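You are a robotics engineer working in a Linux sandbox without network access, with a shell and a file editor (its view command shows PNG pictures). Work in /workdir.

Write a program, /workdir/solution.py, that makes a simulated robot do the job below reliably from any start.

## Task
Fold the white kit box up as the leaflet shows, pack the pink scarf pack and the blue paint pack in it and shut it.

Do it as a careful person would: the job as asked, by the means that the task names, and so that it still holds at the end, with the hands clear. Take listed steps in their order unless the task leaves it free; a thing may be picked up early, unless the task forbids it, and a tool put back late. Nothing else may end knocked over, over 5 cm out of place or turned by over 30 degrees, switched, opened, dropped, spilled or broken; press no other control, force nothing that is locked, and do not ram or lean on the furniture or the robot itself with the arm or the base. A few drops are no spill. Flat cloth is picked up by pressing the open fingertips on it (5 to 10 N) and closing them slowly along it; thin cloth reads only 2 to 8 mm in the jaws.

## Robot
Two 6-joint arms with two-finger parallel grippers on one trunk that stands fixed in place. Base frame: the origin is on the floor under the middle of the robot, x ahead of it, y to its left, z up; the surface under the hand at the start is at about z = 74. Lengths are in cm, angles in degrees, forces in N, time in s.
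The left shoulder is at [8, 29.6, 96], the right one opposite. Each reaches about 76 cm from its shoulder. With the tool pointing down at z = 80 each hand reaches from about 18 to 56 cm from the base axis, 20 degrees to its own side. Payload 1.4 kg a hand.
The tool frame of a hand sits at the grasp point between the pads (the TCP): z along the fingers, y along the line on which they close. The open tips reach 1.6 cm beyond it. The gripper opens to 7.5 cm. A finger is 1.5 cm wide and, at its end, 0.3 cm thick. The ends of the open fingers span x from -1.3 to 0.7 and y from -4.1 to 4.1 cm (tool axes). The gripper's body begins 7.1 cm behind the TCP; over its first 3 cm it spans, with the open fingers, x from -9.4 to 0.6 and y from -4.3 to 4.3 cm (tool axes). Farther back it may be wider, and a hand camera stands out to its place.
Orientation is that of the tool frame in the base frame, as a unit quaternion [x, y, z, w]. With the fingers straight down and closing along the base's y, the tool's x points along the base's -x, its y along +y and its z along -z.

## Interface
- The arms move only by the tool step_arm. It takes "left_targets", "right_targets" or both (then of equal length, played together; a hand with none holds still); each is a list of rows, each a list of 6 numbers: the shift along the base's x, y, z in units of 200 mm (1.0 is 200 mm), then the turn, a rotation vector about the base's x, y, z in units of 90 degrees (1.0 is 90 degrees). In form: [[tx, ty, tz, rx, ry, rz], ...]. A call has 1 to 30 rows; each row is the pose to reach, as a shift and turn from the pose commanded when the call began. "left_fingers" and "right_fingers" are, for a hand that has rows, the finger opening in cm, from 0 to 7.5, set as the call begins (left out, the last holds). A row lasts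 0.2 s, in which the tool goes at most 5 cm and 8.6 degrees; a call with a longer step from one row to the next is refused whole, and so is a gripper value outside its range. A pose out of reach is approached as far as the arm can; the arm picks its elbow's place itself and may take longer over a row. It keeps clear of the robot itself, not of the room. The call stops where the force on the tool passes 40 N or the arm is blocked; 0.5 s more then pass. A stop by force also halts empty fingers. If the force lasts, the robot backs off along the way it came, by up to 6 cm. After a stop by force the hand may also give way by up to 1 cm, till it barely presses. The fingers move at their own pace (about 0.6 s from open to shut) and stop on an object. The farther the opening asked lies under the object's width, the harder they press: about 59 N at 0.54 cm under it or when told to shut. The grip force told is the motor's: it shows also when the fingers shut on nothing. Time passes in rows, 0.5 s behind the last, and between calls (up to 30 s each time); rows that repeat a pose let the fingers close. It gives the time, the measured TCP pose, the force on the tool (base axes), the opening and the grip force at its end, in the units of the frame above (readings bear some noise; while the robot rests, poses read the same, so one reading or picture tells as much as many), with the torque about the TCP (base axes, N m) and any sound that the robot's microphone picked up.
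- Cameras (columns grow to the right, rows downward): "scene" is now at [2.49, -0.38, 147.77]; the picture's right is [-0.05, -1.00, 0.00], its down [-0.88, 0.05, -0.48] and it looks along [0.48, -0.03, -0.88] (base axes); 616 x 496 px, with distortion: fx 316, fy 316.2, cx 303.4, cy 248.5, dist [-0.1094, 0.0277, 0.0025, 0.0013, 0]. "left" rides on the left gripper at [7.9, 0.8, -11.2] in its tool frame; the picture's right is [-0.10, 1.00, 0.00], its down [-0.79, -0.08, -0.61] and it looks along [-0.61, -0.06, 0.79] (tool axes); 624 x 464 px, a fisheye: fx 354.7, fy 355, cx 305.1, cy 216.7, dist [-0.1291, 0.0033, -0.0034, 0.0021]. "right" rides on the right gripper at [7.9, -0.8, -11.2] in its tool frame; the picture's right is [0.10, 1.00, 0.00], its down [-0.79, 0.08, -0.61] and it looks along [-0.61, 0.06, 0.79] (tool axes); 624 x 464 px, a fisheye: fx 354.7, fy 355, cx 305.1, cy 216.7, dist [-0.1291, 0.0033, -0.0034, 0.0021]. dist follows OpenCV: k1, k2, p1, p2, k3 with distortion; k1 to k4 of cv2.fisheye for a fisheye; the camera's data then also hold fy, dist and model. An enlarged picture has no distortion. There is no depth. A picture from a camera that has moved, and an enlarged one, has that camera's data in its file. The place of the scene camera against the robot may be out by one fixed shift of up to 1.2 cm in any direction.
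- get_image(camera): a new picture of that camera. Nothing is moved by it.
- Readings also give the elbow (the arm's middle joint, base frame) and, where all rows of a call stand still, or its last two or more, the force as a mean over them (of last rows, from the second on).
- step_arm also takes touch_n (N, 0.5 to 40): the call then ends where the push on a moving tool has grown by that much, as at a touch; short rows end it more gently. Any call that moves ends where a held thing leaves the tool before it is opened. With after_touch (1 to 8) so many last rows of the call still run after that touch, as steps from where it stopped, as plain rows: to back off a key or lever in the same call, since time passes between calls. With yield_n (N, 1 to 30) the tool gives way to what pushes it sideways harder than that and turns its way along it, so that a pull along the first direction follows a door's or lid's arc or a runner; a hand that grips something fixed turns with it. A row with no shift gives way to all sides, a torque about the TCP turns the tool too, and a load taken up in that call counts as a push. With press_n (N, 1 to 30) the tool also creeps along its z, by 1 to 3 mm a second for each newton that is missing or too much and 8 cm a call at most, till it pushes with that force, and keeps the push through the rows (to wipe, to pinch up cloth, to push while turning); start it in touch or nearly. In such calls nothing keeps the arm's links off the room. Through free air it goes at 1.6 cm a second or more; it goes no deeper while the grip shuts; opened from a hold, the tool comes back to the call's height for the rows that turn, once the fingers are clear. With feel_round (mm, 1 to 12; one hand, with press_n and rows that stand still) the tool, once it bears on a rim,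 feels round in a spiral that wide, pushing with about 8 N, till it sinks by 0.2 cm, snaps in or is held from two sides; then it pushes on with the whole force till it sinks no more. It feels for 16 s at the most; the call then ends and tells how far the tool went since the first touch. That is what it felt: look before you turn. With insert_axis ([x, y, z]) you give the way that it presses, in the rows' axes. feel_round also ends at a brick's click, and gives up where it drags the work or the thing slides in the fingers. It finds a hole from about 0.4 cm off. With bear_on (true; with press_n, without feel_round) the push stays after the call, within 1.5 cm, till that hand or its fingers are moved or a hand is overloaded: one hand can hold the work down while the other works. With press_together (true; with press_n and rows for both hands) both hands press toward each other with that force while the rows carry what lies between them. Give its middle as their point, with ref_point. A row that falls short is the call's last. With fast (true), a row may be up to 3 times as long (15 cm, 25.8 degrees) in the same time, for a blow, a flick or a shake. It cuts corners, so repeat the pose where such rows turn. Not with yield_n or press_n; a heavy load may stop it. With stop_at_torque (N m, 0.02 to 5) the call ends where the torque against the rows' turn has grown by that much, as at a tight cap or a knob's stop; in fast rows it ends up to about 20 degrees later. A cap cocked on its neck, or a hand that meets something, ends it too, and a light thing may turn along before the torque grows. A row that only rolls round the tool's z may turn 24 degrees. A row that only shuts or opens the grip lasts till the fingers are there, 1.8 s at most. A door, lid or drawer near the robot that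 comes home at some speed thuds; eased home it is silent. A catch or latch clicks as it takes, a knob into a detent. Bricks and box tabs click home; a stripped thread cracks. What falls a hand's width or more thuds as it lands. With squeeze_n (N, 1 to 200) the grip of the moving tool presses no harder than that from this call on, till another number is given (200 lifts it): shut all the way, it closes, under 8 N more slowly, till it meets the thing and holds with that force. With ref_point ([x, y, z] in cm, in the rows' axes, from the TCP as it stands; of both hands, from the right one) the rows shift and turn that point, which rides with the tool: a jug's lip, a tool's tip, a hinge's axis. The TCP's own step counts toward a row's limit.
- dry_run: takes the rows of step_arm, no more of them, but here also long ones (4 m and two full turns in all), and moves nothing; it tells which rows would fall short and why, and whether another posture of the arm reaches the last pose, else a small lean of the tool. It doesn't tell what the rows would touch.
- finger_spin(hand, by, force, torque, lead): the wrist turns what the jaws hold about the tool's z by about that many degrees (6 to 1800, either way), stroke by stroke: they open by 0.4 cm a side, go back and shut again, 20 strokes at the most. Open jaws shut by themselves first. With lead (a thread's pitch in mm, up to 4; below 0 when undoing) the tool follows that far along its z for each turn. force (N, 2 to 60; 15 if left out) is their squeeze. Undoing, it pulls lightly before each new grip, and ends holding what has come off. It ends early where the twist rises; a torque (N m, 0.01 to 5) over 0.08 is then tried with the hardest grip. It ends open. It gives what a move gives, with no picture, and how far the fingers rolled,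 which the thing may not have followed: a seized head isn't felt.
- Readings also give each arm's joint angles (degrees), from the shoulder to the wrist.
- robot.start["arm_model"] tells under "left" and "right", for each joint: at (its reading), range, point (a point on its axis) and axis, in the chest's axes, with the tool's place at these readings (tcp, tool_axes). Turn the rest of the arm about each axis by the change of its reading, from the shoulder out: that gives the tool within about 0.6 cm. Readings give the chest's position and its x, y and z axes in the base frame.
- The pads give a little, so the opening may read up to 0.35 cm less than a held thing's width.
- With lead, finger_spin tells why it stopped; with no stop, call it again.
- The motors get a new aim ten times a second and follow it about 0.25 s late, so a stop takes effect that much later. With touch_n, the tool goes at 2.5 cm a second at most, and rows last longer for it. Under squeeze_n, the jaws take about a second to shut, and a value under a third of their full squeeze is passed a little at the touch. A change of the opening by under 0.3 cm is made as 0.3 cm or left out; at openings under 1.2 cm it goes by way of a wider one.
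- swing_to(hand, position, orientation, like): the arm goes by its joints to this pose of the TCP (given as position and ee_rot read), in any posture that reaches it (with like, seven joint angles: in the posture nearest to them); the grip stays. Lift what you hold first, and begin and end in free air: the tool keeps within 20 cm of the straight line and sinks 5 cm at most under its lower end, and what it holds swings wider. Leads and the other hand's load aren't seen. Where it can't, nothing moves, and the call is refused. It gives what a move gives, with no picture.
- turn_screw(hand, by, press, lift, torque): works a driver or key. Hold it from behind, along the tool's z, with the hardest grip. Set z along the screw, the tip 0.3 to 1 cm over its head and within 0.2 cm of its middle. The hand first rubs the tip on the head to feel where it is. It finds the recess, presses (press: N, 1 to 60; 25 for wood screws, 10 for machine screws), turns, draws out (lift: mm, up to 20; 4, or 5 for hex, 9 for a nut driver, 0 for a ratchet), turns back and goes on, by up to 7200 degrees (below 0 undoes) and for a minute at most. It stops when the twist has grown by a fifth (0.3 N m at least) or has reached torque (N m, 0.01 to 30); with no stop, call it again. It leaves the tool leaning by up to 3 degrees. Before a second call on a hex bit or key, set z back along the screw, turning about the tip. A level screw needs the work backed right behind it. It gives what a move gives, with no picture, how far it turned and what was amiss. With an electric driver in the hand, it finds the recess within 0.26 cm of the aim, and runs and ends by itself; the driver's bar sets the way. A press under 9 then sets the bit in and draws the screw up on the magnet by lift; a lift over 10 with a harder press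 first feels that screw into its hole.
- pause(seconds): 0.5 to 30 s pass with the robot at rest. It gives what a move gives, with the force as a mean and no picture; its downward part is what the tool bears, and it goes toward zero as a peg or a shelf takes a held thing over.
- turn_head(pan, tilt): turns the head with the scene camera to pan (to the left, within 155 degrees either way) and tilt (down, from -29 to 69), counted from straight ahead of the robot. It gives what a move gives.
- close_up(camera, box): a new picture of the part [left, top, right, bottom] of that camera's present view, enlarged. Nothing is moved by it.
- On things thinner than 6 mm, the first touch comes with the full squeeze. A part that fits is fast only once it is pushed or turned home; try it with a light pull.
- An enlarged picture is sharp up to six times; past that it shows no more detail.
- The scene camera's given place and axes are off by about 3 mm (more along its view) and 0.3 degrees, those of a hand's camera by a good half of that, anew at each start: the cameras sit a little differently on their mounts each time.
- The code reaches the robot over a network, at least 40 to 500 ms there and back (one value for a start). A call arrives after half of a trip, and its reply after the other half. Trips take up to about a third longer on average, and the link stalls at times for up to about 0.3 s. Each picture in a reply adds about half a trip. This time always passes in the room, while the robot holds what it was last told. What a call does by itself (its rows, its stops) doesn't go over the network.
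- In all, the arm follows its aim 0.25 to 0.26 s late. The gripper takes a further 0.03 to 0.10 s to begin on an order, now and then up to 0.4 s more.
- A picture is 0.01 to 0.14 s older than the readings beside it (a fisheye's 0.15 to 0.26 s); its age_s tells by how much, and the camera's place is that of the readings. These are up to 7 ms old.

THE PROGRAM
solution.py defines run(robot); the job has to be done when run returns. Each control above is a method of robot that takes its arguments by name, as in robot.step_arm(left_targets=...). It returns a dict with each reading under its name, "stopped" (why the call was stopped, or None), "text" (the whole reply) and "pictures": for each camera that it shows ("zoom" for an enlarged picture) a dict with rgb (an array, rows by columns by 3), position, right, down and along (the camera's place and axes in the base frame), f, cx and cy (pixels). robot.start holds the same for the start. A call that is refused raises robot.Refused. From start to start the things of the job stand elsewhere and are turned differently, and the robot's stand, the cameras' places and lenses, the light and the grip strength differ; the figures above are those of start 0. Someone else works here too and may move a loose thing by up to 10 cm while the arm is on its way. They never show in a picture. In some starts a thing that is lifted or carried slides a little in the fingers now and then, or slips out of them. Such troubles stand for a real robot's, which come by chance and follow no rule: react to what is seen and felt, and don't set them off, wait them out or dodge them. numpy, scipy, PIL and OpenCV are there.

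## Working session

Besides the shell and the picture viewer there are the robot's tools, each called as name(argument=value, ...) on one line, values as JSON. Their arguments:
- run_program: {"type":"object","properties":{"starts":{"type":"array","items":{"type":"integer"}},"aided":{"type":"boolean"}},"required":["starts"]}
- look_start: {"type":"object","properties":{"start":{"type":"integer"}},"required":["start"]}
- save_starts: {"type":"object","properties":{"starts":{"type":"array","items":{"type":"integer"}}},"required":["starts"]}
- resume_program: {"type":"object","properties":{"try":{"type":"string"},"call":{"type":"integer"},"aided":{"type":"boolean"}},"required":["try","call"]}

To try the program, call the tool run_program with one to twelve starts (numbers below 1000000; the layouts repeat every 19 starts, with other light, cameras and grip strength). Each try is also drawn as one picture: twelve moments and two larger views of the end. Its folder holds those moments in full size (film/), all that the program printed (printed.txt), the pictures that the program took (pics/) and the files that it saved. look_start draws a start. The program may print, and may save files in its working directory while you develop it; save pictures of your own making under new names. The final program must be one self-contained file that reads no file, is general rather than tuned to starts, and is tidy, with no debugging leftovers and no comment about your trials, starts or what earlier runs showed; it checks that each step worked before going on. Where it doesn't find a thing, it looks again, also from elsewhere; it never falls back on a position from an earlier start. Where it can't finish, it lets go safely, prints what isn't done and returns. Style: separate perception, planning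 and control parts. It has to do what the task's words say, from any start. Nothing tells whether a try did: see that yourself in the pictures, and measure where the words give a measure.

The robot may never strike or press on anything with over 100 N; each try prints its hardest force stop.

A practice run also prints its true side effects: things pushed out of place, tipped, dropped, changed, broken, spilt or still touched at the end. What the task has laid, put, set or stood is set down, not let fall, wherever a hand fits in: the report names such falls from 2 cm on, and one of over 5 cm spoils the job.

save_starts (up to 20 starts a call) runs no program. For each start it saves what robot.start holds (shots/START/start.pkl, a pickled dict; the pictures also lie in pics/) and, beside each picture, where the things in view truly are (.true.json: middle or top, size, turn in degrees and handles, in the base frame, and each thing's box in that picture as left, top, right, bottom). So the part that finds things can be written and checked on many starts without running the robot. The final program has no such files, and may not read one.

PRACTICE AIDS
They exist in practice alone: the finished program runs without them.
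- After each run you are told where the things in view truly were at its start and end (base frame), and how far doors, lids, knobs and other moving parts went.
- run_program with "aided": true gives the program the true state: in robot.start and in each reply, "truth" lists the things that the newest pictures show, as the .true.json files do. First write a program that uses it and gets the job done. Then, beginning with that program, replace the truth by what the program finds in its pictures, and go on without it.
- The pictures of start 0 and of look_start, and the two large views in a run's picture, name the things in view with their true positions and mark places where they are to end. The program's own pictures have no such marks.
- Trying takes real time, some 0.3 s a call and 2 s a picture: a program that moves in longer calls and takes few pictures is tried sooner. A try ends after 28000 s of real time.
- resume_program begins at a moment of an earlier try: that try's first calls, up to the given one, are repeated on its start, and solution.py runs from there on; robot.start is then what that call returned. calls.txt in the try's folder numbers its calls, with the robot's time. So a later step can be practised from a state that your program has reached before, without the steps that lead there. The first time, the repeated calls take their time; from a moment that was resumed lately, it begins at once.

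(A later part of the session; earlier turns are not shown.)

```bash
cd /workdir; sed -n 1,520p src/5_steps.py
```

```text
# ============================================================================= steps of the job

class Progress(namedtuple('Progress', 'box locked packed history')):
    """How far the job has got; the history names the steps that have been tried."""

    def tries(self, step, since=None):
        return list(itertools.takewhile(lambda name: name != str(since), reversed(self.history))).count(str(step))


def leaning(lean, flip, pitch):
    """Tool axes that close along u, with the fingers tipped toward u by lean."""
    return rot(-Y, lean) @ down(-90 * flip, pitch)


def spring_back(angle):
    """Where a crease comes to rest after it has been bent this far."""
    return .67 * angle - 11


def spare_box(ways, box, without=()):
    """Makes those ways dearer in which the hand would brush raised parts of the box."""
    points = box.local(box.rim(1.2, without))
    for way in ways:
        tcp, axes = stacked(way.poses)
        way.cost += 12 * max(0, .5 - hand_gap(tcp + axes @ TIP, axes, way.opening, points).min())
    return ways


class Step:
    """A piece of the job: its ways, its motions, what should come of it and what has to be measured after it."""
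    pack = None

    def roles(self, scene, box, hand):
        """For each part that the other hand plays: its ways, and the key poses of the step that go with it."""
        return []

    def rate(self, scene, box, ways, places):
        """The ease of these ways (columns), were the box at each of the places (rows)."""
        return scene.rate(ways, places)

    def outcome(self, progress):
        return progress._replace(box=progress.box.folded(self.folds(progress.box)))

    def folds(self, box):
        return {}

    def doubts(self, box):
        return []


class HeldStep(Step):
    """A step during which the other hand holds the blank down with its shut fingertips."""

    def roles(self, scene, box, hand):
        ways, points = [], np.r_[box.rim(1.2), scene.loose_points()]
        angles = np.array(list(itertools.product((-15, 0, 15, 30, 42), range(-45, 46, 15), range(-105, 106, 30))))
        costs = .3 * (abs(angles[:, 0] - 10) + abs(angles[:, 1])) + .04 * abs(angles[:, 2])
        for spot in self.spots(box):
            point = np.r_[spot, CARD]
            tip = box.world(point)
            axes = down(atan(*(tip - shoulder(hand))[1::-1]), angles[:, 0], angles[:, 1]) @ rot(Z, angles[:, 2])
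            tips, near = np.tile(tip, (len(axes), 1)), points[norm(points - tip) < 18]
            gap = np.minimum(hand_gap(tips, axes, 0, near), hand_gap(tips + 3 * Z, axes, 0, near))
            usable = (gap > .5) & (scene.ease(hand, tips + 8 * Z - axes @ TIP, axes) > FAIR)
            ways += [Way(hand, [Pose(point, box.axes.T @ axes[k], -13 * Z)], costs[k] + 8 * max(0, 1.5 - gap[k]), point)
                     for k in np.flatnonzero(usable)]
        return [(ways, slice(None))]

    def perform(self, eyes, way):
        box, press = eyes.scene.box, way.helpers[0].poses[0]
        holder, hand, spot = Hand(eyes, OTHER[way.hand], box), Hand(eyes, way.hand, box), pushing(press, NO_FORCE)
        holder.approach(raised(spot, 8), 0)
        holder.go([raised(spot, .8), raised(spot, -.25)], step=2)
        try:
            holder.go(press._replace(point=holder.tip()), step=1)
        except Retry:        # a far-stretched arm lags too much for the whole force
            holder.go(press._replace(point=holder.tip(), force=.75 * press.force), step=1)
        self.work(hand, way, box)
        hand.park()
        holder.go([spot, raised(spot, 8)], step=2)


# -------------------------------------------------------------------- panels that lie on the table

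class Straddle:
    """Poses of a hand whose fingers stand on both sides of a crease and close across it."""

    def __init__(self, hinge, away, length, flip, pitch, shift):
        self.length, self.flip, self.pitch = length, flip, pitch
        self.out, self.along = heading(away), heading(away - 90)
        self.origin, self.upright = np.r_[hinge, 0] - shift * flip * self.along, down(away - 90 * flip, pitch)
        self.corner = max(.7 * sin(pitch), -1.3 * sin(pitch))        # how far a tipped finger's corner hangs down

    def pose(self, out, up, roll=0., push=0., opening=0.):
        """The inner fingertip so far out from the crease and so high, the hand rolled inward and pushing down."""
        return Pose(self.origin + out * self.out + (up + self.corner) * Z, rot(self.along, roll) @ self.upright,
                    -push * Z, TIP - self.flip * opening / 2 * Y)

    def feet(self):
        return [self.origin - 2 * self.out, self.origin + (self.length + 1.5) * self.out]

    def seat(self, hand, angle, inset, squeeze, push, least, roll=-1):
        """Sets one fingertip inside the crease and draws the other along the table against the panel's edge."""
        span = self.length * cos(angle) + inset
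        opening = min(7.4, span + 1)
        hand.approach(self.pose(-inset - .2, 7, opening=opening), opening)
        hand.go(self.pose(-inset - .2, 1.2, opening=opening), step=2.5)
        hand.go(self.pose(-inset - .2, 0, opening=opening), step=.5, wait=1)
        hand.go(centred(self.pose(-inset - .2, .2, roll, push, opening)), step=1.2)
        hand.go(centred(self.pose(-inset, .2, roll, push, span + .1)), least, squeeze_n=squeeze, wait=7)

    def pinch(self, hand, angle, inset):
        """Takes a raised panel upright between the fingers; gives the fingertips' distance from the crease."""
        radius = max(self.length * (1 - sin(angle)), self.length / 2)
        if angle > 45:
            astride = self.pose(radius * cos(angle), radius * sin(angle))
            hand.approach(raised(astride, 5), 4.5)
            hand.go(astride, step=2)
            hand.go(self.pose(0, .2 + radius, 0, 2), 0, squeeze_n=50, wait=5)
        else:
            self.seat(hand, angle, inset, 10, 8, 0)
            rise = radius / (1 - sin(angle))
            hand.go([self.pose(self.length / 2 * cos(a), .2 + rise * (sin(a) - sin(angle)), 0, 2)
                     for a in np.linspace(angle, 90, 4)[1:]], 0, squeeze_n=50, wait=3)
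        hand.expect_grip(.1, .8)
        return radius


class CreaseStep(Step):
    """A step on the crease of a side, the wall top, the flap or a wing."""
    LENGTHS = {'side': 4.98, 'top': 5.5, 'flap': 4.17, 'wing': 4.17}
    SHIFTS = {'side': (0, -3, 3), 'top': (0, -1.5, 1.5), 'flap': (0, -3, 3), 'wing': (0, -1.5, 1.5)}

    def __init__(self, name):
        self.name, self.kind = name, name.split()[-1]

    def ways(self, scene, box):
        ways, panel = [], PANELS[self.name]
        for flip, pitch, shift in itertools.product((1, -1), range(-15, 31, 5), self.SHIFTS[self.kind]):
            straddle = Straddle(panel.hinge, panel.away, self.LENGTHS[self.kind], flip, pitch, shift)
            ways += [Way(hand, self.key_poses(straddle), .6 * abs(pitch) + abs(shift), straddle.feet(),
                         straddle=straddle)
                     for hand in SIGN]
        return spare_box(ways, box, carried_by(self.name))

    def doubts(self, box):
        return [angles_of(self.name)]


class Lift(CreaseStep):
    """Prises a panel off the table: holds it by its edge and rolls over the inner fingertip."""
    ROLL, PUSH = 48, 18
    SEATS = (-2.5, -4, -1)        # rolls that bring the outer fingertip down to the table, tried in turn

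    def __init__(self, name, progress):
        super().__init__(name)
        self.seat, self.standing = self.SEATS[progress.tries(self) % len(self.SEATS)], False
        self.inset = min(1.4, 6.45 - self.LENGTHS[self.kind])

    def __str__(self):
        return f'lift the {self.name}'

    def key_poses(self, straddle):
        places = (-self.inset, .2), (-self.inset, 7), (-self.inset, .2, self.ROLL, 15)
        return [straddle.pose(*place, opening=7.4) for place in places]

    def folds(self, box):
        if self.kind == 'top':
            return {self.name: 15, 'inner wall': 0}
        return {self.name: 50 if self.standing else 28}

    def doubts(self, box):
        least = 20 if self.standing and self.kind != 'top' else 0
        return [[angles for angles in angles_of(self.name) if angles[self.name] >= least]]

    def perform(self, eyes, way):
        hand, straddle = Hand(eyes, way.hand, eyes.scene.box), way.straddle
        straddle.seat(hand, hand.frame[self.name], self.inset, 8, self.PUSH, straddle.length - 1.5, self.seat)
        opening = hand.opening()
        out = (hand.tip() - straddle.origin) @ straddle.out - opening / 2
        self.standing = opening < self.inset + straddle.length * cos(self.ROLL)
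        top = 0 if self.standing else self.ROLL
        hand.go([straddle.pose(out, .2, roll, self.PUSH, opening - roll / 80) for roll in np.linspace(0, top, 5)[1:]],
                step=10, swing=25, fast=True, squeeze_n=14)
        hand.go(straddle.pose(out, .3, top, 4, hand.opening()))
        hand.go(straddle.pose(out, .5, top, 0, 7.4), 7.4, wait=1)
        hand.go([straddle.pose(out - .5, 3, .8 * top, 0, 7.4), straddle.pose(out - 1, 7, 0, 0, 7.4)])


class Overfold(CreaseStep):
    """Pinches a lifted panel and bends it past upright, so that it springs back less."""

    def __init__(self, name, beyond):
        super().__init__(name)
        self.beyond = beyond

    def __str__(self):
        return f'fold the {self.name} up'

    def key_poses(self, straddle):
        return [straddle.pose(-.6, .2, opening=6), straddle.pose(-.6, 7, opening=6),
                self.arc(straddle, 2.5, self.beyond)]

    def arc(self, straddle, radius, roll):
        return straddle.pose(-radius * sin(roll), CARD / 2 + radius * cos(roll), roll, 2)

    def folds(self, box):
        return {self.name: spring_back(90 + self.beyond)}

    def perform(self, eyes, way):
        hand, straddle = Hand(eyes, way.hand, eyes.scene.box), way.straddle
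        radius = straddle.pinch(hand, hand.frame[self.name], .4)
        arc = [self.arc(straddle, radius, roll) for roll in np.linspace(0, self.beyond, 8)]
        hand.go(arc)
        hand.dwell()
        hand.go(arc[::-1])
        hand.grip(2.5)
        hand.go(straddle.pose(.2, 8))


class FoldAstride(CreaseStep):
    """Bends a standing panel far over onto its neighbour, which one fingertip holds down."""
    INSET, PUSH = 4.6, 18

    def __init__(self, name):
        super().__init__(name)
        # A side's ears meet the front and back walls on the way, so it takes more force and goes less far.
        self.top, self.radius, self.firm = (149, 3.3, 1) if self.kind == 'side' else (159, 2.9, 0)

    def __str__(self):
        return f'crease the {self.name}'

    def stance(self, straddle, angle):
        """Roll and opening with which the outer finger bears on the panel at this angle."""
        def across(radius, angle):
            return radius * heading(angle) + CARD / 2 * heading(angle - 90) + [self.INSET, -CARD / 2, 0]

        tip = across(self.radius, max(angle, 122))
        roll = atan(tip[1], tip[0])
        if angle >= 122:
            return roll, norm(tip)
        roll = np.interp(angle, (68, 122), (4, roll))
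        return roll, across(straddle.length, angle) @ heading(roll)

    def key_poses(self, straddle):
        return [straddle.pose(-self.INSET, .25, 8, 0, 7), straddle.pose(-self.INSET, 7, 4, 0, 7),
                self.bearing(straddle, 135, self.firm)]

    def bearing(self, straddle, angle, firm):
        roll, opening = self.stance(straddle, angle)
        return pushing(straddle.pose(-self.INSET, .25, roll, 0, opening),
                       -(self.PUSH + 4 * firm) * Z - 6 * firm * straddle.out)

    def folds(self, box):
        return {self.name: 87}

    def perform(self, eyes, way):
        hand, straddle, start = Hand(eyes, way.hand, eyes.scene.box), way.straddle, eyes.scene.box[self.name]
        roll, opening = self.stance(straddle, start)
        opening, top = min(7.4, opening + .8), self.top + 6 * (start > 80 and not self.firm)
        hand.approach(straddle.pose(-self.INSET, 7, roll / 2, 0, opening), opening)
        hand.go(straddle.pose(-self.INSET, 1.2, roll, 0, opening), step=2)
        hand.go(straddle.pose(-self.INSET, .1, roll, 0, opening), step=.5, wait=1)
        hand.go(straddle.pose(-self.INSET, .25, roll, self.PUSH, opening), step=1.2)
        for angle in np.linspace(start, top, int((top - start) / 12) + 2)[1:]:
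            firm = self.firm * np.interp(angle, (130, top), (0, 1))
            hand.go(self.bearing(straddle, angle, firm), self.stance(straddle, angle)[1] - .1, step=1.5,
                    squeeze_n=25 + 15 * firm)
        hand.dwell()
        for angle in np.linspace(top, 88, 4)[1:]:
            roll, opening = self.stance(straddle, angle)
            hand.go(straddle.pose(-self.INSET, .25, roll, self.PUSH / 2, opening), opening + .3)
        hand.go(straddle.pose(-self.INSET, .5, roll, 0, opening + 1), opening + 1)
        hand.go(straddle.pose(-self.INSET, 7, roll / 2, 0, opening + 1))


# ----------------------------------------------------------------------------------------- ears

class FoldEar(HeldStep):
    """Pinches an ear of a raised side from above and swings it inward."""

    def __init__(self, name, top):
        self.name, self.top, self.side = name, top, PANELS[name].parent
        self.corner = np.array([PANELS[name].hinge[0], PANELS[self.side].hinge[1], CARD / 2])

    def __str__(self):
        return f'fold the {self.name} in' if self.top < 130 else f'crease the {self.name}'

    def pose(self, flip, pitch, angle, wall):
        (front, side, _), (radius, height) = np.sign(self.corner), (3.4, 2.4) if flip > 0 else (4.4, 2.8)
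        lean, bearing = rot(X, side * (wall - 90)), 90 - 90 * front - front * side * angle
        return Pose(self.corner + lean @ (radius * heading(bearing) + height * Z),
                    lean @ down(bearing + 90 - 90 * flip, pitch))

    def swing(self, flip, pitch, start, wall, count):
        """Poses that take the ear in and, with it, the side upright."""
        return [self.pose(flip, pitch, angle, np.interp(angle, (0, 90), (wall, 90)))
                for angle in np.linspace(start, self.top, count)]

    def ways(self, scene, box):
        ways, wall = [], min(box[self.side] + 4, 90)
        for flip, pitch, lead in itertools.product((1, -1), (-15, 0, 15, 30), (0, 20, 40)):
            start = box[self.name] + lead
            if (flip > 0 or pitch >= 0) and start < self.top - 20:
                rest = max(spring_back(self.top) + 3, start)
                point = self.pose(flip, pitch, start - lead / 2, wall).point
                astride = self.pose(flip, pitch, start, wall)._replace(point=point)
                poses = [astride, raised(astride, 4.5), *self.swing(flip, pitch, start, wall, 4),
                         raised(self.pose(flip, pitch, rest, wall), 4.5)]
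                ways += [Way(hand, poses, .2 * abs(pitch) + .3 * lead + 4 * (flip < 0), opening=4,
                             flip=flip, pitch=pitch, lead=lead, rest=rest, wall=wall) for hand in SIGN]
        return ways

    def spots(self, box):
        spots = list(itertools.product((-1, 2), (-2, 2))) + list(itertools.product((-26, -21, -16), (-6, 0, 6)))
        if self.corner[0] < 0 and box['front wall'] < 5:
            spots += list(itertools.product((11.5, 16) if curl(box) < 5 else (11.5,), (-6, 0, 6)))
        return [spot for spot in spots if norm(self.corner[:2] - spot) > 12]

    def folds(self, box):
        return {self.name: spring_back(self.top)}

    def doubts(self, box):
        return [angles_of(self.name)]

    def work(self, hand, way, box):
        start, wall, stance = box[self.name] + way.lead, way.wall, (way.flip, way.pitch)
        hand.approach(way.poses[1], 4 + way.lead / 13)
        hand.go(way.poses[0], step=2)
        hand.go(self.pose(*stance, start, wall), 0, squeeze_n=40, wait=6)
        hand.expect_grip(.1, .8)
        hand.go(self.swing(*stance, start, wall, 10))
        hand.dwell(8 if self.top > 130 else 1)
        hand.go([self.pose(*stance, angle, wall) for angle in np.linspace(self.top, way.rest, 5)])
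        hand.grip(3)
        hand.go(way.poses[-1])


# ----------------------------------------------------------------------------------- front wall

def ridge(wall):
    """The middle of the front wall's upper crease."""
    return np.array([HALF_DEPTH, 0, CARD / 2]) + WALL * rising(wall)


def front_edge(box):
    """The middle of the inner wall's free edge."""
    return ridge(box['front wall']) + 5.5 * rising(box['front wall'] + curl(box))


class FrontStep(HeldStep):
    """A step on the front wall, with the base held down."""

    def spots(self, box):
        return list(itertools.product((0, -2, -4), (-5, -2, 2, 5)))

    def ways(self, scene, box):
        ways = []
        for flip, pitch in itertools.product((1, -1), range(-10, 26, 5)):
            straddle = Straddle(ridge(0)[:2], 0, 5.5, flip, pitch, 1.8)
            ways += [Way(hand, self.key_poses(straddle, box), .8 * abs(pitch), self.feet(straddle), straddle=straddle)
                     for hand in SIGN]
        return ways

    def pose(self, straddle, point, roll, force=NO_FORCE, opening=0.):
        return pushing(straddle.pose(point[0] - straddle.origin[0], point[2], roll, 0, opening), force)

    def doubts(self, box):
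        return [front_states()]


class RaiseFront(FrontStep):
    """Sweeps the front wall up by its far edge, and goes on till the inner wall lies over the box."""
    OPENING, RADIUS, TOP = 3., 3.2, 172

    def __str__(self):
        return 'raise the front wall'

    def feet(self, straddle):
        return straddle.feet()

    def low(self, straddle, u, height, force=NO_FORCE):
        return self.pose(straddle, np.array([u, 0, height]), -27, force, -self.OPENING)

    def sweep(self, straddle, wall, slope, effort=1.):
        """The outer fingertip behind the inner wall, which points this far round from u."""
        point = ridge(wall) + self.RADIUS * rising(slope) + CARD / 2 * rising(slope - 90)
        force = CREASE / (self.RADIUS + WALL * max(cos(slope - wall) - .2, 0)) * rising(slope + 90)
        return self.pose(straddle, point, np.interp(slope, (70, 125), (-27, 0)), effort * force, -self.OPENING)

    def key_poses(self, straddle, box):
        return [self.low(straddle, 16.6, 0), self.low(straddle, 19.7, 0), self.low(straddle, 19.7, 4),
                self.sweep(straddle, 55, 80),
                self.sweep(straddle, 90, self.TOP), raised(self.sweep(straddle, 45, 80, 0), 4)]

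    def folds(self, box):
        return front_angles([48], [42])[0]

    def work(self, hand, way, box):
        straddle, (far, _, height) = way.straddle, front_edge(box)
        height = max(height - 2.2, 0)
        hand.approach(self.low(straddle, far + .9, height + 4), self.OPENING)
        hand.go(self.low(straddle, far + .9, height + 1), step=2.5)
        hand.go(self.low(straddle, far + .9, height), step=.5, wait=1)
        if height < .1:
            hand.go(self.low(straddle, far + .9, 0, -4 * Z), step=1)
        hand.go(self.low(straddle, far - 2.2, height, -3 * Z * (height < .1)), step=.7, wait=1)
        bend = max(curl(box), 15) + 12
        hand.go([self.sweep(straddle, wall, wall + bend) for wall in np.linspace(box['front wall'], 90, 10)[1:]]
                + [self.sweep(straddle, 90, slope) for slope in np.linspace(90 + bend, self.TOP, 5)[1:]], step=1.3)
        hand.dwell(4)
        hand.go([self.sweep(straddle, *angles, 0) for angles in ((90, 135), (70, 108), (45, 80))], step=2)
        hand.go(way.poses[-1])


class RollFront(FrontStep):
    """Rolls the inner wall over the ears, clamps it there and draws it down till its tabs click into the base."""
    RADIUS, PUSH = 4.2, 9
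    CURLED, ROLLED = 98, 140
    SPRUNG = front_angles([51], [92])[0]         # where it comes to rest if it is let go on the way

    def __str__(self):
        return 'roll the front wall over'

    def feet(self, straddle):
        return [np.zeros(3), HALF_DEPTH * X]

    def touch(self, straddle, wall, slope, effort=0., gap=0., opening=6.):
        """The inner fingertip on the inner wall, which points this far round from u."""
        normal = rising(slope - 90)
        point = (ridge(wall) + WALL_TOP * rising(min(slope, wall + 90)) + (self.RADIUS - WALL_TOP) * rising(slope)
                 + (CARD / 2 + gap) * normal)
        force = (np.interp(slope, (160, 200), (0, 3)) * rising(slope)
                 - np.interp(slope, (110, 160, 195), (2.5, 5, self.PUSH)) * normal)
        return self.pose(straddle, point, np.interp(slope, (100, 170), (-18, 0)), effort * force, opening + .3)

    def behind(self, straddle, wall, opening, gap=0., force=NO_FORCE):
        """The outer fingertip on the front wall's outer face, the inner one higher."""
        return self.pose(straddle, ridge(wall) + [CARD / 2 + gap, 0, -1.1], -28, force, -opening)

    def clamp(self, straddle, height, lean=0.):
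        return self.pose(straddle, np.array([7.8, 0, height]), lean)

    def standing(self, box):
        return curl(box) < self.CURLED or box['front wall'] + curl(box) < 115

    def above(self, straddle, box):
        """The pose from which the hand comes down, outside an inner wall that overhangs."""
        start = self.start(straddle, box)
        return start._replace(point=start.point + 4 * rising(min(box['front wall'] + curl(box) - 10, 90)))

    def start(self, straddle, box):
        wall = box['front wall']
        if self.standing(box):
            return self.touch(straddle, wall, wall + curl(box), gap=1.2)
        return self.behind(straddle, wall, 7.4, .6) if curl(box) < self.ROLLED else self.clamp(straddle, 4)

    def key_poses(self, straddle, box):
        return [self.start(straddle, box), self.above(straddle, box), self.touch(straddle, 90, 180),
                self.clamp(straddle, 9), self.clamp(straddle, 2.2)]

    def folds(self, box):
        return LOCKED

    def roll(self, hand, straddle, box):
        """Brings the front wall upright, by the inner wall while that stands up, and the inner wall down."""
        wall, slope, standing = box['front wall'], box['front wall'] + curl(box), self.standing(box)
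        hand.approach(self.above(straddle, box), 6 if standing else 7.4)
        hand.go(self.start(straddle, box), step=2)
        if standing:
            upright = slope + 92 - wall
            hand.go([self.touch(straddle, wall + (90 - wall) * k, slope + (upright - slope) * k, k)
                     for k in (0, .3, .6, 1)]
                    + [self.touch(straddle, 90, angle, 1) for angle in np.linspace(upright, 195, 5)[1:]], step=1.5)
        elif curl(box) < self.ROLLED:
            hand.go([self.behind(straddle, angle, 7.4, 0, -2 * X) for angle in np.linspace(wall, 90, 4)[1:]], step=1.5)
            hand.go(self.behind(straddle, 90, 4.4, 0, -2 * X), 4.4, wait=2)
        else:
            return
        hand.eyes.scene.box = box.folded(self.SPRUNG)
        for slope, spare in ((205, .8), (218, .6), (230, .3), (242, 0)):
            opening = 8.6 + (spare if standing else -.5) - self.touch(straddle, 90, slope).point[0]
            pose = self.touch(straddle, 90, slope, 1, opening=opening)
            hand.go(pose if standing else pushing(pose, pose.force * Z - X), opening, step=1, squeeze_n=12)

    def draw_down(self, hand, straddle, height):
        """Clamps the rolled wall at this height, rocking it till the tabs are over their slots, and pulls it down."""
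        tightening, rocking = ((12, 0, 0, 4), (30, 0, 0, 3), (200, .2, -3, 3)), ((200, .5, -9, 4), (200, .2, 0, 4))
        for squeeze, rise, lean, wait in tightening + rocking * 3:
            hand.go(self.clamp(straddle, height + rise, lean), 0, squeeze_n=squeeze, wait=wait)
            if hand.opening() < 1.1 and squeeze > 30:
                break
        hand.expect_grip(.5, 1.2)
        hand.go(self.clamp(straddle, height), 0)
        for push in (10, 16, 21, 26, 30):
            if hand.arms.clicks() < TABS:
                hand.go(pushing(self.clamp(straddle, height), 3 * X - push * Z), 0, squeeze_n=10, step=1, wait=2)
        hand.go(self.clamp(straddle, hand.tip()[2]), 0, step=1)

    def work(self, hand, way, box):
        straddle = way.straddle
        self.roll(hand, straddle, box)
        self.draw_down(hand, straddle, max(hand.tip()[2] - straddle.corner, 1.8))
        if hand.arms.clicks() < TABS:
            hand.grip(1.7)
            hand.go(self.clamp(straddle, 3.4), step=1)
            self.draw_down(hand, straddle, 3.2)
        hand.go(self.clamp(straddle, hand.tip()[2]), 5, wait=3)
        hand.go(self.clamp(straddle, 9))
        if hand.arms.clicks() < TABS:
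            raise Retry('the tabs have not clicked')


class LockFront(Step):
    """Presses the top of the rolled front wall, so that its tabs sit right home in the base."""

    def __str__(self):
        return "press the front wall's tabs home"
```

```bash
cd /workdir; sed -n 520,720p src/5_steps.py; echo ......; sed -n 1040,1194p src/5_steps.py
```

```text
        return "press the front wall's tabs home"

    def ways(self, scene, box):
        ways = []
        for hand, v, sideways, yaw, pitch in itertools.product(SIGN, (0, -3, 3), (0, -10, 10), range(0, 360, 30),
                                                               (0, 10)):
            top = Pose(np.array([7.7, v, 5.65]), rot(X, sideways) @ down(yaw, pitch))
            ways.append(Way(hand, [top, raised(top, 4), pushing(top, -15 * Z)],
                            .3 * abs(v) + .3 * abs(sideways) + .4 * pitch + 7 * abs(sin(yaw)), top.point, 0))
        return ways

    def outcome(self, progress):
        return progress._replace(box=progress.box.folded(LOCKED), locked=True)

    def doubts(self, box):
        return [front_states()]

    def perform(self, eyes, way):
        hand, (top, above, _) = Hand(eyes, way.hand, eyes.scene.box), way.poses
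        hand.approach(above, 0)
        hand.go(raised(top, -.6), step=1, wait=1)
        for push in (6, 13, 20, 27, 33):
            if push <= 20 or eyes.arms.clicks() < TABS:
                hand.go(pushing(raised(top, -.4), -push * Z), step=1, wait=1)
        hand.go([top, above], step=1.5)


# ---------------------------------------------------------------------------------------- packs

class PackStep(Step):
    """A step in which a pack is taken by its long sides."""
    HEIGHT = 6.5

    def __init__(self, name):
        self.pack = name

    def grasp(self, pack, flip, pitch, offset):
        height = pack.floor + .45 + .7 * sin(abs(pitch))
        return in_world(pack, Pose(offset * heading(flip) + height * Z, down(flip, pitch)))

    def grasps(self, scene, box, pitches, offsets):
        """The best grasps (cost, ease, hand, flip, pitch, offset) with which the pack can be taken where it lies."""
        pack, best = scene.packs[self.pack], []
        points = np.r_[box.rim(1.), scene.loose_points(self.pack)]
        for hand, flip in itertools.product(SIGN, (0, 180)):
            grasps = []
            for pitch, offset in itertools.product(pitches, offsets):
                pose = self.grasp(pack, flip, pitch, offset)
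                ease = scene.ease(hand, *stacked([pose, raised(pose, self.HEIGHT)])).min()
                if ease > FAIR and hand_gap(pose.point, pose.axes, self.spread(pack), points) > 0:
                    grasps.append((.25 * abs(pitch) + 2 * abs(offset), ease, hand, flip, pitch, offset))
            best += sorted(grasps, key=lambda grasp: grasp[0] - 2 * min(grasp[1], 12))[:5]
        return best

    def spread(self, pack):
        """The opening with which the fingers come down beside a pack."""
        return pack.size[1] + 1.2 if pack.floor else 7.4

    def take(self, hand, pack, grasp):
        hand.travel(raised(grasp, self.HEIGHT), self.spread(pack))
        hand.eyes.check_pack(hand.name, pack)
        hand.go(grasp, step=2)
        hand.go(grasp, 0, squeeze_n=10, wait=7)
        self.expect_held(hand, pack)

    def expect_held(self, hand, pack):
        hand.expect_grip(pack.size[1] - .8, pack.size[1] + .5)


class PutPack(PackStep):
    """Sets a pack down in the box."""
    HALVES = ([(u, 0, 90) for u in (-3.4, -3.1, -2.8)], [(u, 0, 90) for u in (2.2, 2.5, 2.8, 3.1)],
              [(-.5, v, 0) for v in (3.2, 3.6, 4)], [(-.5, -v, 0) for v in (3.2, 3.6, 4)])

    def __str__(self):
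        return f'pack the {self.pack}'

    def ways(self, scene, box):
        ways, others = [], [pack for name, pack in scene.packed.items() if name != self.pack]
        points = np.concatenate([box.local(box.rim(1.))] + [pack.rim() - TABLE * Z for pack in others])
        opening = PACK_SIZES[self.pack][1] + .8
        grasps = self.grasps(scene, box, range(-10, 36, 5), (0, -2.5, 2.5)) if self.pack in scene.packs else []
        for (cost, ease, hand, *grasp), half, half_turn in itertools.product(grasps, self.HALVES, (0, 180)):
            slots = [Pack(self.pack, u, v, yaw + half_turn, CARD) for u, v, yaw in half]
            poses = [raised(self.grasp(slot, *grasp), -TABLE)
                     for slot in slots if all(packs_apart(slot, other) for other in others)]
            gaps = [min(.4, hand_gap(pose.point, pose.axes, opening, points)) + .01 * norm(pose.point)
                    for pose in poses]
            if max(gaps, default=-1) > 0:
                pose = poses[np.argmax(gaps)]
                ways.append(Way(hand, [pose, raised(pose, self.HEIGHT)],
                                cost - 10 * max(gaps) + 3 * abs(sin(half[0][2])),
                                pose.point, opening, grasp=grasp, limit=ease))
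        return ways

    def outcome(self, progress):
        return progress._replace(packed=progress.packed | {self.pack})

    def perform(self, eyes, way):
        scene, table = eyes.scene, Placed(0, 0, 0)
        pack, hand = scene.packs[self.pack], Hand(eyes, way.hand, table)
        grasp = in_frame(table, self.grasp(pack, *way.grasp))
        self.take(hand, pack, grasp)
        scene.carried = pack
        try:
            hand.go(raised(grasp, self.HEIGHT), step=2)
            hand.frame = scene.box
            hand.approach(way.poses[1], None)
            self.expect_held(hand, pack)
            hand.go(way.poses[0], step=1.5)
        except Retry:
            if hand.opening() > pack.size[1] - .8:
                hand.frame = table
                hand.travel(raised(grasp, self.HEIGHT))
                hand.go(grasp, step=1.5)
            raise
        finally:
            scene.carried = None
        hand.grip(way.opening)
        hand.go(raised(way.poses[0], self.HEIGHT), step=2)


class DrawPack(PackStep):
    """Draws a pack over the table: to where it is easier to grasp, or off some needed points.

    Where the fingers do not reach round it, they are shut and pressed on it.
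    """
    PUSH, DRAG, RADIUS = 4, 1.8, 6.5

    def __init__(self, name, needed=None):
        super().__init__(name)
        self.needed = needed

    def __str__(self):
        return f'draw the {self.pack} ' + ('nearer' if self.needed is None else 'aside')

    def room(self, centres, points):
        """Room between a pack at these places, however it is turned, and the points."""
        return cKDTree(points[:, :2]).query(centres[..., :2])[0] - self.RADIUS

    def handiness(self, scene, centres, yaw):
        """How easily a pack could be grasped at these places."""
        best = np.full(len(centres), -99.)
        for hand, flip, pitch in itertools.product(SIGN, (0, 180), (0, 10, 20)):
            axes = down(np.full(len(centres), yaw + flip), pitch)
            ease = np.minimum(*(scene.ease(hand, centres + up * Z - axes @ TIP, axes) for up in (.6, 7)))
            best = np.maximum(best, np.minimum(ease, 16) - .2 * pitch)
        return best

    def shifts(self, scene, box, pack):
        """The useful and free straight paths for the pack, best first, with their costs and how handy it then lies."""
        shifts = np.array([far * heading(bearing)
                           for far, bearing in itertools.product(range(4, 25, 2), range(0, 360, 10))])
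        stops = pack.origin + shifts[:, None] * np.linspace(0, 1, 6)[:, None]
        room = np.minimum(self.room(stops, np.r_[box.rim(), scene.loose_points(self.pack)]),
                          -outside(scene.table, stops) - 5)
        if scene.leaflet:
            room = np.minimum(room, scene.leaflet.gap(stops) - self.RADIUS)
        values = self.handiness(scene, stops[:, -1], pack.yaw)
        costs = .3 * norm(shifts) + 2 * np.maximum(0, 2 - room[:, -1])
        if self.needed is None:
            now = self.handiness(scene, pack.origin[None], pack.yaw)
            costs, useful = costs - values, (values > now + 3) & (now <= GOOD)
        else:
            useful = (self.room(stops[:, -1], self.needed) > 2) & (self.room(pack.origin, self.needed) < 2)
        usable = np.flatnonzero(useful & (room.min(1) >= np.minimum(room[:, 0] - .3, 0)))
        return [(shifts[k], costs[k], values[k]) for k in usable[np.argsort(costs[usable])]]

    def presses(self, pack, shift):
        """Holds (cost, hand, pose) of shut fingers: on the end that leads, or hooked over the long edge that trails."""
        along, across = (axis * np.sign(axis @ shift) for axis in pack.axes.T[:2])
        for hand, pitch, spin in itertools.product(SIGN, range(0, 65, 8), (0, -45, 45, -90, 90)):
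            bearing = atan(*(pack.origin - shoulder(hand))[1::-1])
            if along @ unit(shift) > cos(45) and pitch <= 40:
                point = 3 * along
            elif across @ unit(shift) > cos(35) and across @ heading(bearing) < -.6 and pitch >= 32:
                point = .9 * heading(bearing) - .7 * across - shift / (shift @ across) * pack.size[1] / 2
            else:
                continue
            yield (18 + .1 * pitch + .03 * abs(spin) + .4 * norm(shift), hand,
                   Pose(pack.origin + point + (pack.size[2] + .2) * Z, down(bearing, pitch) @ rot(Z, spin)))

    def ways(self, scene, box):
        ways, pack = [], scene.packs[self.pack]
        things, shifts = np.r_[box.rim(1.), scene.loose_points(self.pack)], self.shifts(scene, box, pack)
        grasps = self.grasps(scene, box, range(0, 49, 8), (0, -2, -3.5)) if shifts else []
        grasps = [(cost, hand, self.grasp(pack, *grasp)) for cost, _, hand, *grasp in grasps]
        presses = [[(path, press, 0) for press in self.presses(pack, path[0])] for path in shifts[:60]]
        holds = sum(list(filter(None, presses))[:10],
                    [(path, grasp, self.spread(pack)) for path in shifts[:12] for grasp in grasps])
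        for (shift, cost, value), (effort, hand, start), opening in holds:
            goal = start._replace(point=start.point + shift)
            poses = [raised(goal, 5), goal, raised(start, 5), start]
            if (scene.ease(hand, *stacked(poses)).min() > FAIR
                    and hand_gap(np.linspace(start.point, goal.point, 4), start.axes, opening, things).min() > .6):
                ways.append(Way(hand, [in_frame(box, pose) for pose in poses], 2 * cost + effort, opening=opening,
                                limit=30 if value > GOOD or self.needed is not None else FAIR + 1, shift=shift))
        return ways

    def rate(self, scene, box, ways, places):
        origins, turned = np.c_[places[:, :2], np.full(len(places), TABLE)], rot(Z, places[:, 2])
......
        if box['front wall'] > 84 and curl(box) > 150 and pressed <= progress.tries(RollFront()):
            return [LockFront()]
        if box['front wall'] + curl(box) > 66:
            return [RollFront()]
        lift = [Lift('wall top', progress)] if front_edge(box)[2] < .8 else []
        return first_of(side('right side') + side('left side'), ears('back') + (lift or ears('front')), [RaiseFront()])
    if not pressed:
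        return [LockFront()]
    if box['back wall'] + box['lid'] > max(174 - 3 * progress.tries(PressLid()), 166):
        return []
    if box['back wall'] + box['lid'] > 150:
        return [PressLid()]
    if on_lid(box['back wall'], box['lid'], LID)[2] > 3.5 and len(progress.packed) == len(PACK_SIZES):
        return [ShutLid()]
    return first_of(ears('back'), [PutPack(name) for name in PACK_SIZES if name not in progress.packed],
                    stand('flap', 52, 32) + square('right wing', 55, 32) + square('left wing', 55, 32), [RaiseLid()])


class Job:
    """Looks, chooses the next step, does it and looks again, till the box is shut."""
    TRIES = 12

    def __init__(self, robot):
        self.robot, self.scene = robot, Scene()
        self.arms = Arms(robot, self.scene)
        self.eyes = Eyes(self.arms)
        self.history, self.last = [], None

    def progress(self):
        return Progress(self.scene.box, self.scene.locked, frozenset(self.scene.packed), tuple(self.history))

    def agenda(self, step):
        """This step and those that should follow, each with the box as it should be by then."""
        progress, agenda = self.progress(), []
        while step and len(agenda) < 12:
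            agenda.append((step, progress.box))
            progress = step.outcome(progress)._replace(history=(*progress.history, str(step)))
            step = next(iter(due_steps(progress)), None)
        return agenda

    def at_once(self, scene, steps, least):
        """The first of these steps for which there is a way with the box where it is, and that way."""
        return next(((step, way) for step in steps for way in [scene.choose(step, scene.box, least)] if way), None)

    def after_slide(self, scene, steps, least):
        """A slide of the box that allows one of these steps, and its way."""
        slide = Slide()
        return next(((slide, way) for step in sorted(steps, key=lambda step: isinstance(step, DrawPack))
                     for way in [scene.better_place(self.agenda(step), slide, least)] if way), None)

    def after_clearing(self, scene, steps, least):
        """The drawing aside of a pack that hinders these steps or the slide that they need, and its way."""
        others = [name for name in scene.packs if all(step.pack != name for step in steps)]
        for names in [[name] for name in others] + [others] * (len(others) > 1):
            cleared = scene.without(names)
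            found = self.at_once(cleared, steps, least) or self.after_slide(cleared, steps, least)
            if found:
                needed = found[1].needed(scene.box)
                found = self.at_once(scene, [DrawPack(name, needed) for name in names], FAIR)
            if found:
                return found
        return None

    def plan(self, steps):
        """One of these steps with a way of doing it, or else a move of the box or a pack that allows one."""
        means = self.at_once, self.after_slide, self.after_clearing
        options = list(itertools.product((GOOD, FAIR), means))
        if isinstance(self.last, Slide):
            options.insert(1, options.pop(len(means)))
        wanted = [step for put in steps for step in (DrawPack(put.pack), put)] if steps[0].pack else steps
        for least, mean in options:
            found = mean(self.scene, wanted, least)
            if found:
                return found
        raise Trouble(f'no way was found to {steps[0]}')

    def clear_hands(self):
        """Takes both hands off the work, the higher one first."""
        hands = sorted(SIGN, key=lambda hand: -self.arms.pose(hand).point[2])
        for hand in hands * 3:
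            with suppress(Retry, self.robot.Refused):
                self.arms.withdraw(hand)
        return all(self.arms.parked.values())

    def prepare(self):
        for hand in SIGN:
            self.arms.park(hand)
        self.eyes.survey()
        for hand in SIGN:
            for _ in range(3):
                before = self.scene.box
                calibrated = self.eyes.calibrate(hand)
                self.eyes.look(before)
                if calibrated and norm(self.scene.box.rim() - before.rim()).max() < .5:
                    break
            else:
                raise Trouble(f'the {hand} arm could not be calibrated')

    def attempt(self, step, way):
        """Does a step and measures what came of it."""
        scene, before, folds, failed = self.scene, self.scene.box, {}, False
        try:
            step.perform(self.eyes, way)
            folds = step.outcome(self.progress()).box.angles
            for hand in SIGN:
                self.arms.park(hand)
        except (Retry, self.robot.Refused) as reason:
            print(f'{step}: {reason}; looking again')
            failed = True
            if not self.clear_hands():
                raise Trouble('the hands could not be drawn back') from reason
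        if not scene.locked and self.arms.clicks() >= TABS:
            scene.locked = True
            self.eyes.look(scene.box.folded(LOCKED))
        else:
            self.eyes.look(scene.box.folded(folds), step.doubts(scene.box))
        gains = [scene.box[name] - before[name] for name in step.folds(before)]
        if norm(scene.box.origin - before.origin) + .3 * abs(scene.box.yaw - before.yaw) > 2:
            scene.failures.clear()
        elif failed or gains and sum(gains) < 1:
            scene.failures.append((str(step), way))

    def undone(self):
        """The parts of the job that are still open."""
        box, packed = self.scene.box, self.scene.packed
        return (['folding the box up'] * (not self.scene.locked)
                + [f'packing the {name}' for name in PACK_SIZES if name not in packed]
                + ['shutting the box'] * (box is None or bool(due_steps(self.progress()))))

    def finish(self):
        while True:
            steps = due_steps(self.progress())
            if not steps:
                return
            self.eyes.look_round()
            if steps[0].pack or (self.last and self.last.pack):
                self.eyes.look_at_packs()
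                steps = due_steps(self.progress())
            step, way = self.plan(steps)
            self.history.append(str(step))
            if self.history.count(str(step)) > self.TRIES * (1 + isinstance(step, Slide)):
                raise Trouble(f'could not {step}')
            self.attempt(step, way)
            self.last = step


def run(robot):
    job = Job(robot)
    try:
        job.prepare()
        job.finish()
        print('The box is folded, packed and shut.')
    except (Trouble, Retry, robot.Refused) as trouble:
        job.clear_hands()
        print(f'Stopped: {trouble}. Not done: {", ".join(job.undone())}.')
```

```bash
cd /workdir; ls runs/115_start310 runs/115_start310/film; ls runs/115_start310/pics | wc -l; cat runs/115_start310/printed.txt | head -40; grep -n "" runs/115_start310/calls.txt | sed -n '1,3p'; sed -n 1015,1042p src/5_steps.py
```

```text
runs/115_start310:
calls.txt
film
film.png
pics
printed.txt
solution.py

runs/115_start310/film:
00_0s.png
01_146s.png
02_385s.png
03_518s.png
04_781s.png
05_973s.png
06_1133s.png
07_1304s.png
08_1429s.png
09_1511s.png
10_1615s.png
11_1775s.png
352
roll the front wall over: the left fingers read 0.00 cm; looking again
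roll the front wall over: the left fingers read 0.00 cm; looking again
roll the front wall over: the tabs have not clicked; looking again
roll the front wall over: the tabs have not clicked; looking again
roll the front wall over: the tabs have not clicked; looking again
roll the front wall over: the tabs have not clicked; looking again
roll the front wall over: the tabs have not clicked; looking again
roll the front wall over: the tabs have not clicked; looking again
roll the front wall over: the tabs have not clicked; looking again
roll the front wall over: the tabs have not clicked; looking again
roll the front wall over: the tabs have not clicked; looking again
roll the front wall over: the tabs have not clicked; looking again
Stopped: could not roll the front wall over. Not done: folding the box up, packing the pink scarf pack, packing the blue paint pack, shutting the box.
1:1 1.2 s step_arm
2:2 3.0 s step_arm
3:3 4.3 s turn_head
        """A panel is lifted till it can be pinched; where one of these fails, the other is tried sooner."""
        lift, overfold = Lift(name, progress), Overfold(name, beyond)
        misses, lifts = progress.tries(overfold, since=lift), progress.tries(lift, since=overfold)
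        enough = np.clip(18 + 14 * misses - 3 * max(lifts - 2, 0), 8, 45)
        return [] if box[name] >= least else [overfold if box[name] >= enough else lift]

    def short_of_square(step):
        """The step, if its crease is short of square; the oftener it has been tried, the less is asked."""
        return [step] if box[step.name] < (88 if 'wing' in step.name else 85) - progress.tries(step) else []

    def square(name, least, beyond):
        return stand(name, least, beyond) or short_of_square(FoldAstride(name))

    def side(name):
        free = max(box[NAMES[k]] for k in carried_by(name)[1:]) < 30
        return square(name, 68, 48) if free else stand(name, 58, 48)

    def ears(end):
        steps = []
        for name in (f'{side} {end} ear' for side in SIDES):
            steps += [FoldEar(name, 114)] if box[name] < 45 else short_of_square(FoldEar(name, 150))
        return steps

    pressed = progress.tries(LockFront())
    if not progress.locked:
        if box['front wall'] > 84 and curl(box) > 150 and pressed <= progress.tries(RollFront()):
            return [LockFront()]
        if box['front wall'] + curl(box) > 66:
```

```bash
cd /workdir; cut -c1-150 runs/115_start310/calls.txt | awk 'NR>330 && NR<520' | awk '{printf "%s | ", $0; if (NR%3==0) print ""}' | cut -c1-260; ls runs/115_start310/pics | grep png | tr '\n' ' ' | cut -c1-3000
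```

```text
331 649.7 s step_arm | 332 650.9 s step_arm | 333 655.2 s step_arm | 
334 657.3 s step_arm | 335 659.2 s step_arm | 336 659.4 s close_up | 
337 660.1 s get_image | 338 666.5 s step_arm | 339 668.6 s step_arm | 
340 668.8 s close_up | 341 670.7 s step_arm | 342 673.6 s step_arm | 
343 677.5 s step_arm | 344 678.9 s step_arm | 345 682.2 s step_arm | 
346 686.7 s step_arm | 347 695.4 s pause | 348 697.9 s step_arm | 
349 699.4 s step_arm | 350 700.5 s step_arm | 351 703.6 s step_arm | 
352 706.6 s step_arm | 353 711.3 s step_arm | 354 713.4 s step_arm | 
355 713.8 s close_up | 356 714.4 s get_image | 357 721.7 s step_arm | 
358 721.9 s close_up | 359 723.4 s step_arm | 360 726.1 s step_arm | 
361 729.4 s step_arm | 362 730.3 s step_arm | 363 731.8 s step_arm | 
364 732.9 s step_arm | 365 735.8 s step_arm | 366 736.0 s close_up | 
367 736.5 s get_image | 368 741.0 s step_arm | 369 741.2 s close_up | 
370 743.1 s step_arm | 371 744.4 s step_arm | 372 748.3 s step_arm | 
373 749.4 s step_arm | 374 751.0 s step_arm | 375 752.3 s step_arm | 
376 754.3 s step_arm | 377 759.0 s step_arm | 378 761.5 s step_arm | 
379 766.2 s pause | 380 768.7 s step_arm | 381 769.8 s step_arm | 
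382 774.0 s step_arm | 383 776.1 s step_arm | 384 778.8 s step_arm | 
385 779.0 s close_up | 386 780.9 s get_image | 387 785.5 s step_arm | 
388 785.7 s close_up | 389 787.5 s step_arm | 390 788.9 s step_arm | 
391 792.8 s step_arm | 392 794.1 s step_arm | 393 798.2 s step_arm | 
394 799.7 s step_arm | 395 800.8 s step_arm | 396 801.9 s step_arm | 
397 803.3 s step_arm | 398 805.3 s step_arm | 399 806.9 s step_arm | 
400 808.4 s step_arm | 401 809.7 s step_arm | 402 811.5 s step_arm | 
403 812.5 s swing_to | 404 816.6 s step_arm | 405 817.9 s step_arm | 
406 820.6 s step_arm | 407 822.9 s step_arm | 408 823.1 s close_up | 
409 824.9 s get_image | 410 830.0 s step_arm | 411 830.1 s close_up | 
412 832.0 s step_arm | 413 833.4 s step_arm | 414 837.3 s step_arm | 
415 838.6 s step_arm | 416 842.7 s step_arm | 417 844.1 s step_arm | 
418 845.3 s step_arm | 419 846.4 s step_arm | 420 847.5 s step_arm | 
421 849.6 s step_arm | 422 851.1 s step_arm | 423 852.6 s step_arm | 
424 853.5 s step_arm | 425 855.6 s step_arm | 426 859.0 s step_arm | 
427 860.1 s step_arm | 428 862.2 s step_arm | 429 865.5 s step_arm | 
430 865.7 s close_up | 431 866.1 s get_image | 432 867.7 s close_up | 
433 869.7 s get_image | 434 876.9 s step_arm | 435 877.1 s close_up | 
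436 878.5 s step_arm | 437 881.5 s step_arm | 438 884.8 s step_arm | 
439 885.7 s step_arm | 440 887.2 s step_arm | 441 888.4 s step_arm | 
442 891.7 s step_arm | 443 891.9 s close_up | 444 892.3 s get_image | 
445 894.4 s close_up | 446 894.9 s get_image | 447 898.8 s step_arm | 
448 899.0 s close_up | 449 900.9 s step_arm | 450 903.0 s step_arm | 
451 905.7 s step_arm | 452 907.0 s step_arm | 453 910.5 s step_arm | 
454 911.9 s step_arm | 455 913.5 s step_arm | 456 914.9 s step_arm | 
457 915.8 s step_arm | 458 918.3 s step_arm | 459 920.0 s step_arm | 
460 921.5 s step_arm | 461 922.5 s step_arm | 462 924.8 s step_arm | 
463 926.5 s step_arm | 464 928.2 s step_arm | 465 929.7 s step_arm | 
466 931.0 s step_arm | 467 933.9 s step_arm | 468 936.2 s step_arm | 
469 937.5 s step_arm | 470 939.2 s step_arm | 471 940.7 s step_arm | 
472 942.2 s step_arm | 473 943.1 s step_arm | 474 945.4 s step_arm | 
475 947.1 s step_arm | 476 948.8 s step_arm | 477 950.3 s step_arm | 
478 951.6 s step_arm | 479 954.6 s step_arm | 480 956.1 s step_arm | 
481 957.2 s step_arm | 482 958.1 s step_arm | 483 959.6 s step_arm | 
484 961.1 s step_arm | 485 964.4 s step_arm | 486 966.7 s step_arm | 
487 969.4 s step_arm | 488 972.3 s step_arm | 489 972.5 s close_up | 
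490 972.8 s get_image | 491 974.7 s close_up | 492 976.3 s get_image | 
493 980.1 s step_arm | 494 980.4 s close_up | 495 982.3 s step_arm | 
496 984.6 s step_arm | 497 988.4 s step_arm | 498 989.7 s step_arm | 
499 991.2 s step_arm | 500 992.5 s step_arm | 501 994.5 s step_arm | 
502 995.4 s step_arm | 503 996.8 s step_arm | 504 997.7 s step_arm | 
505 999.4 s step_arm | 506 1000.9 s step_arm | 507 1002.4 s step_arm | 
508 1003.5 s step_arm | 509 1005.8 s step_arm | 510 1007.5 s step_arm | 
511 1009.2 s step_arm | 512 1010.7 s step_arm | 513 1012.1 s step_arm | 
514 1014.8 s step_arm | 515 1016.8 s step_arm | 516 1018.3 s step_arm | 
517 1020.0 s step_arm | 518 1021.5 s step_arm | 519 1023.0 s step_arm | 
000_left.png 000_right.png 000_scene.png 004_scene.png 005_zoom.png 006_scene.png 007_left.png 010_left.png 012_left.png 015_left.png 017_left.png 020_left.png 022_left.png 025_left.png 027_left.png 030_left.png 032_left.png 035_left.png 037_left.png 040_left.png 042_left.png 045_zoom.png 046_scene.png 047_zoom.png 048_right.png 051_right.png 053_right.png 056_right.png 058_right.png 061_right.png 063_right.png 067_right.png 070_right.png 072_right.png 074_right.png 077_right.png 079_right.png 081_right.png 084_right.png 086_zoom.png 088_scene.png 089_zoom.png 090_scene.png 092_zoom.png 1000_scene.png 104_zoom.png 105_scene.png 106_zoom.png 107_scene.png 109_zoom.png 121_zoom.png 122_scene.png 123_zoom.png 124_scene.png 126_zoom.png 140_zoom.png 141_scene.png 142_zoom.png 143_scene.png 145_zoom.png 165_zoom.png 166_scene.png 167_zoom.png 168_scene.png 170_zoom.png 181_zoom.png 182_scene.png 184_zoom.png 198_zoom.png 199_scene.png 201_zoom.png 220_zoom.png 221_scene.png 223_zoom.png 238_zoom.png 239_scene.png 241_zoom.png 257_zoom.png 258_scene.png 261_zoom.png 273_zoom.png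 274_scene.png 276_zoom.png 291_zoom.png 292_scene.png 294_zoom.png 309_zoom.png 310_scene.png 312_zoom.png 320_zoom.png 321_scene.png 323_zoom.png 338_zoom.png 339_scene.png 341_zoom.png 356_zoom.png 357_scene.png 359_zoom.png 374_zoom.png 375_scene.png 378_zoom.png 394_zoom.png 395_scene.png 397_zoom.png 405_zoom.png 406_scene.png 408_zoom.png 425_zoom.png 426_scene.png 428_zoom.png 449_zoom.png 450_scene.png 452_zoom.png 471_zoom.png 472_scene.png 473_zoom.png 474_scene.png 476_zoom.png 484_zoom.png 485_scene.png 486_zoom.png 487_scene.png 489_zoom.png 531_zoom.png 532_scene.png 533_zoom.png 534_scene.png 536_zoom.png 579_zoom.png 580_scene.png 581_zoom.png 582_scene.png 584_zoom.png 627_zoom.png 628_scene.png 629_zoom.png 630_scene.png 632_zoom.png 675_zoom.png 676_scene.png 677_zoom.png 678_scene.png 680_zoom.png 688_zoom.png 689_scene.png 691_zoom.png 734_zoom.png 735_scene.png 736_zoom.png 737_scene.png 739_zoom.png 786_zoom.png 787_scene.png 788_zoom.png 789_scene.png 791_zoom.png 799_zoom.png 800_scene.png 802_zoom.png 845_zoom.png 846_scene.png 847_zoom.png 848_scene.png 850_zoom.png 892_zoom.png 893_scene.png 894_zoom.png 895_scene.png 897_zoom.png 905_zoom.png 906_scene.png 908_zoom.png 954_zoom.png 955_scene.png 957_zoom.png 999_zoom.png 
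```

```bash
cd /workdir; cat > /tmp/sh.py <<'E'
import sys, cv2, numpy as np
run=sys.argv[1]; names=sys.argv[2:]
ims=[]
for n in names:
    import glob
    f=glob.glob(f'/workdir/runs/{run}/pics/{n}_*.png')[0]
    im=cv2.imread(f); im=cv2.resize(im,(500,403)); cv2.putText(im,n,(5,25),0,.8,(0,0,255),2); ims.append(im)
while len(ims)%3: ims.append(np.zeros_like(ims[0]))
cv2.imwrite('/tmp/m.png',np.vstack([np.hstack(ims[i:i+3]) for i in range(0,len(ims),3)]))
E
python3 /tmp/sh.py 115_start310 374 394 405 425 449 473 486 533 581; grep -n "swing_to\|pause" runs/115_start310/calls.txt | tr '\n' ' '; cat tools/build.py | head -60
```

```text
113:113 196.0 s pause 134:134 231.8 s pause 166:166 283.9 s pause 184:184 315.9 s pause 201:201 347.6 s pause 218:218 393.8 s pause 250:250 460.1 s pause 267:267 503.8 s pause 295:295 563.8 s pause 312:312 609.3 s pause 329:329 645.7 s pause 347:347 695.4 s pause 379:379 766.2 s pause 403:403 812.5 s swing_to 704:704 1343.0 s swing_to 705:705 1344.0 s swing_to 870:870 1636.9 s swing_to 871:871 1637.8 s swing_to #!/usr/bin/env python3
"""build.py final | dev [key=value ...] [resume=TRY:CALL] [extra=file]"""
import sys,glob,pickle,base64,py_compile
text=''.join(open(f).read() for f in sorted(glob.glob('/workdir/src/[0-9]_*.py')))
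if sys.argv[1]=='dev':
    cfg={}
    for a in sys.argv[2:]:
        k,v=a.split('=',1);cfg[k]=int(v) if v.isdigit() else v
    if 'resume' in cfg:
        t,n=cfg.pop('resume').split(':');S=pickle.load(open(f'/workdir/runs/{t}/states.pkl','rb'))
        assert int(n) in S,list(S);cfg['state']=base64.b64encode(pickle.dumps(S[int(n)])).decode()
    extra=open(cfg.pop('extra')).read() if 'extra' in cfg else ''
    text+=f'\nCONFIG = {cfg!r}\n'+open('/workdir/tools/overlay.py').read()+extra
open('/workdir/solution.py','w').write(text);py_compile.compile('/workdir/solution.py',doraise=True)
```

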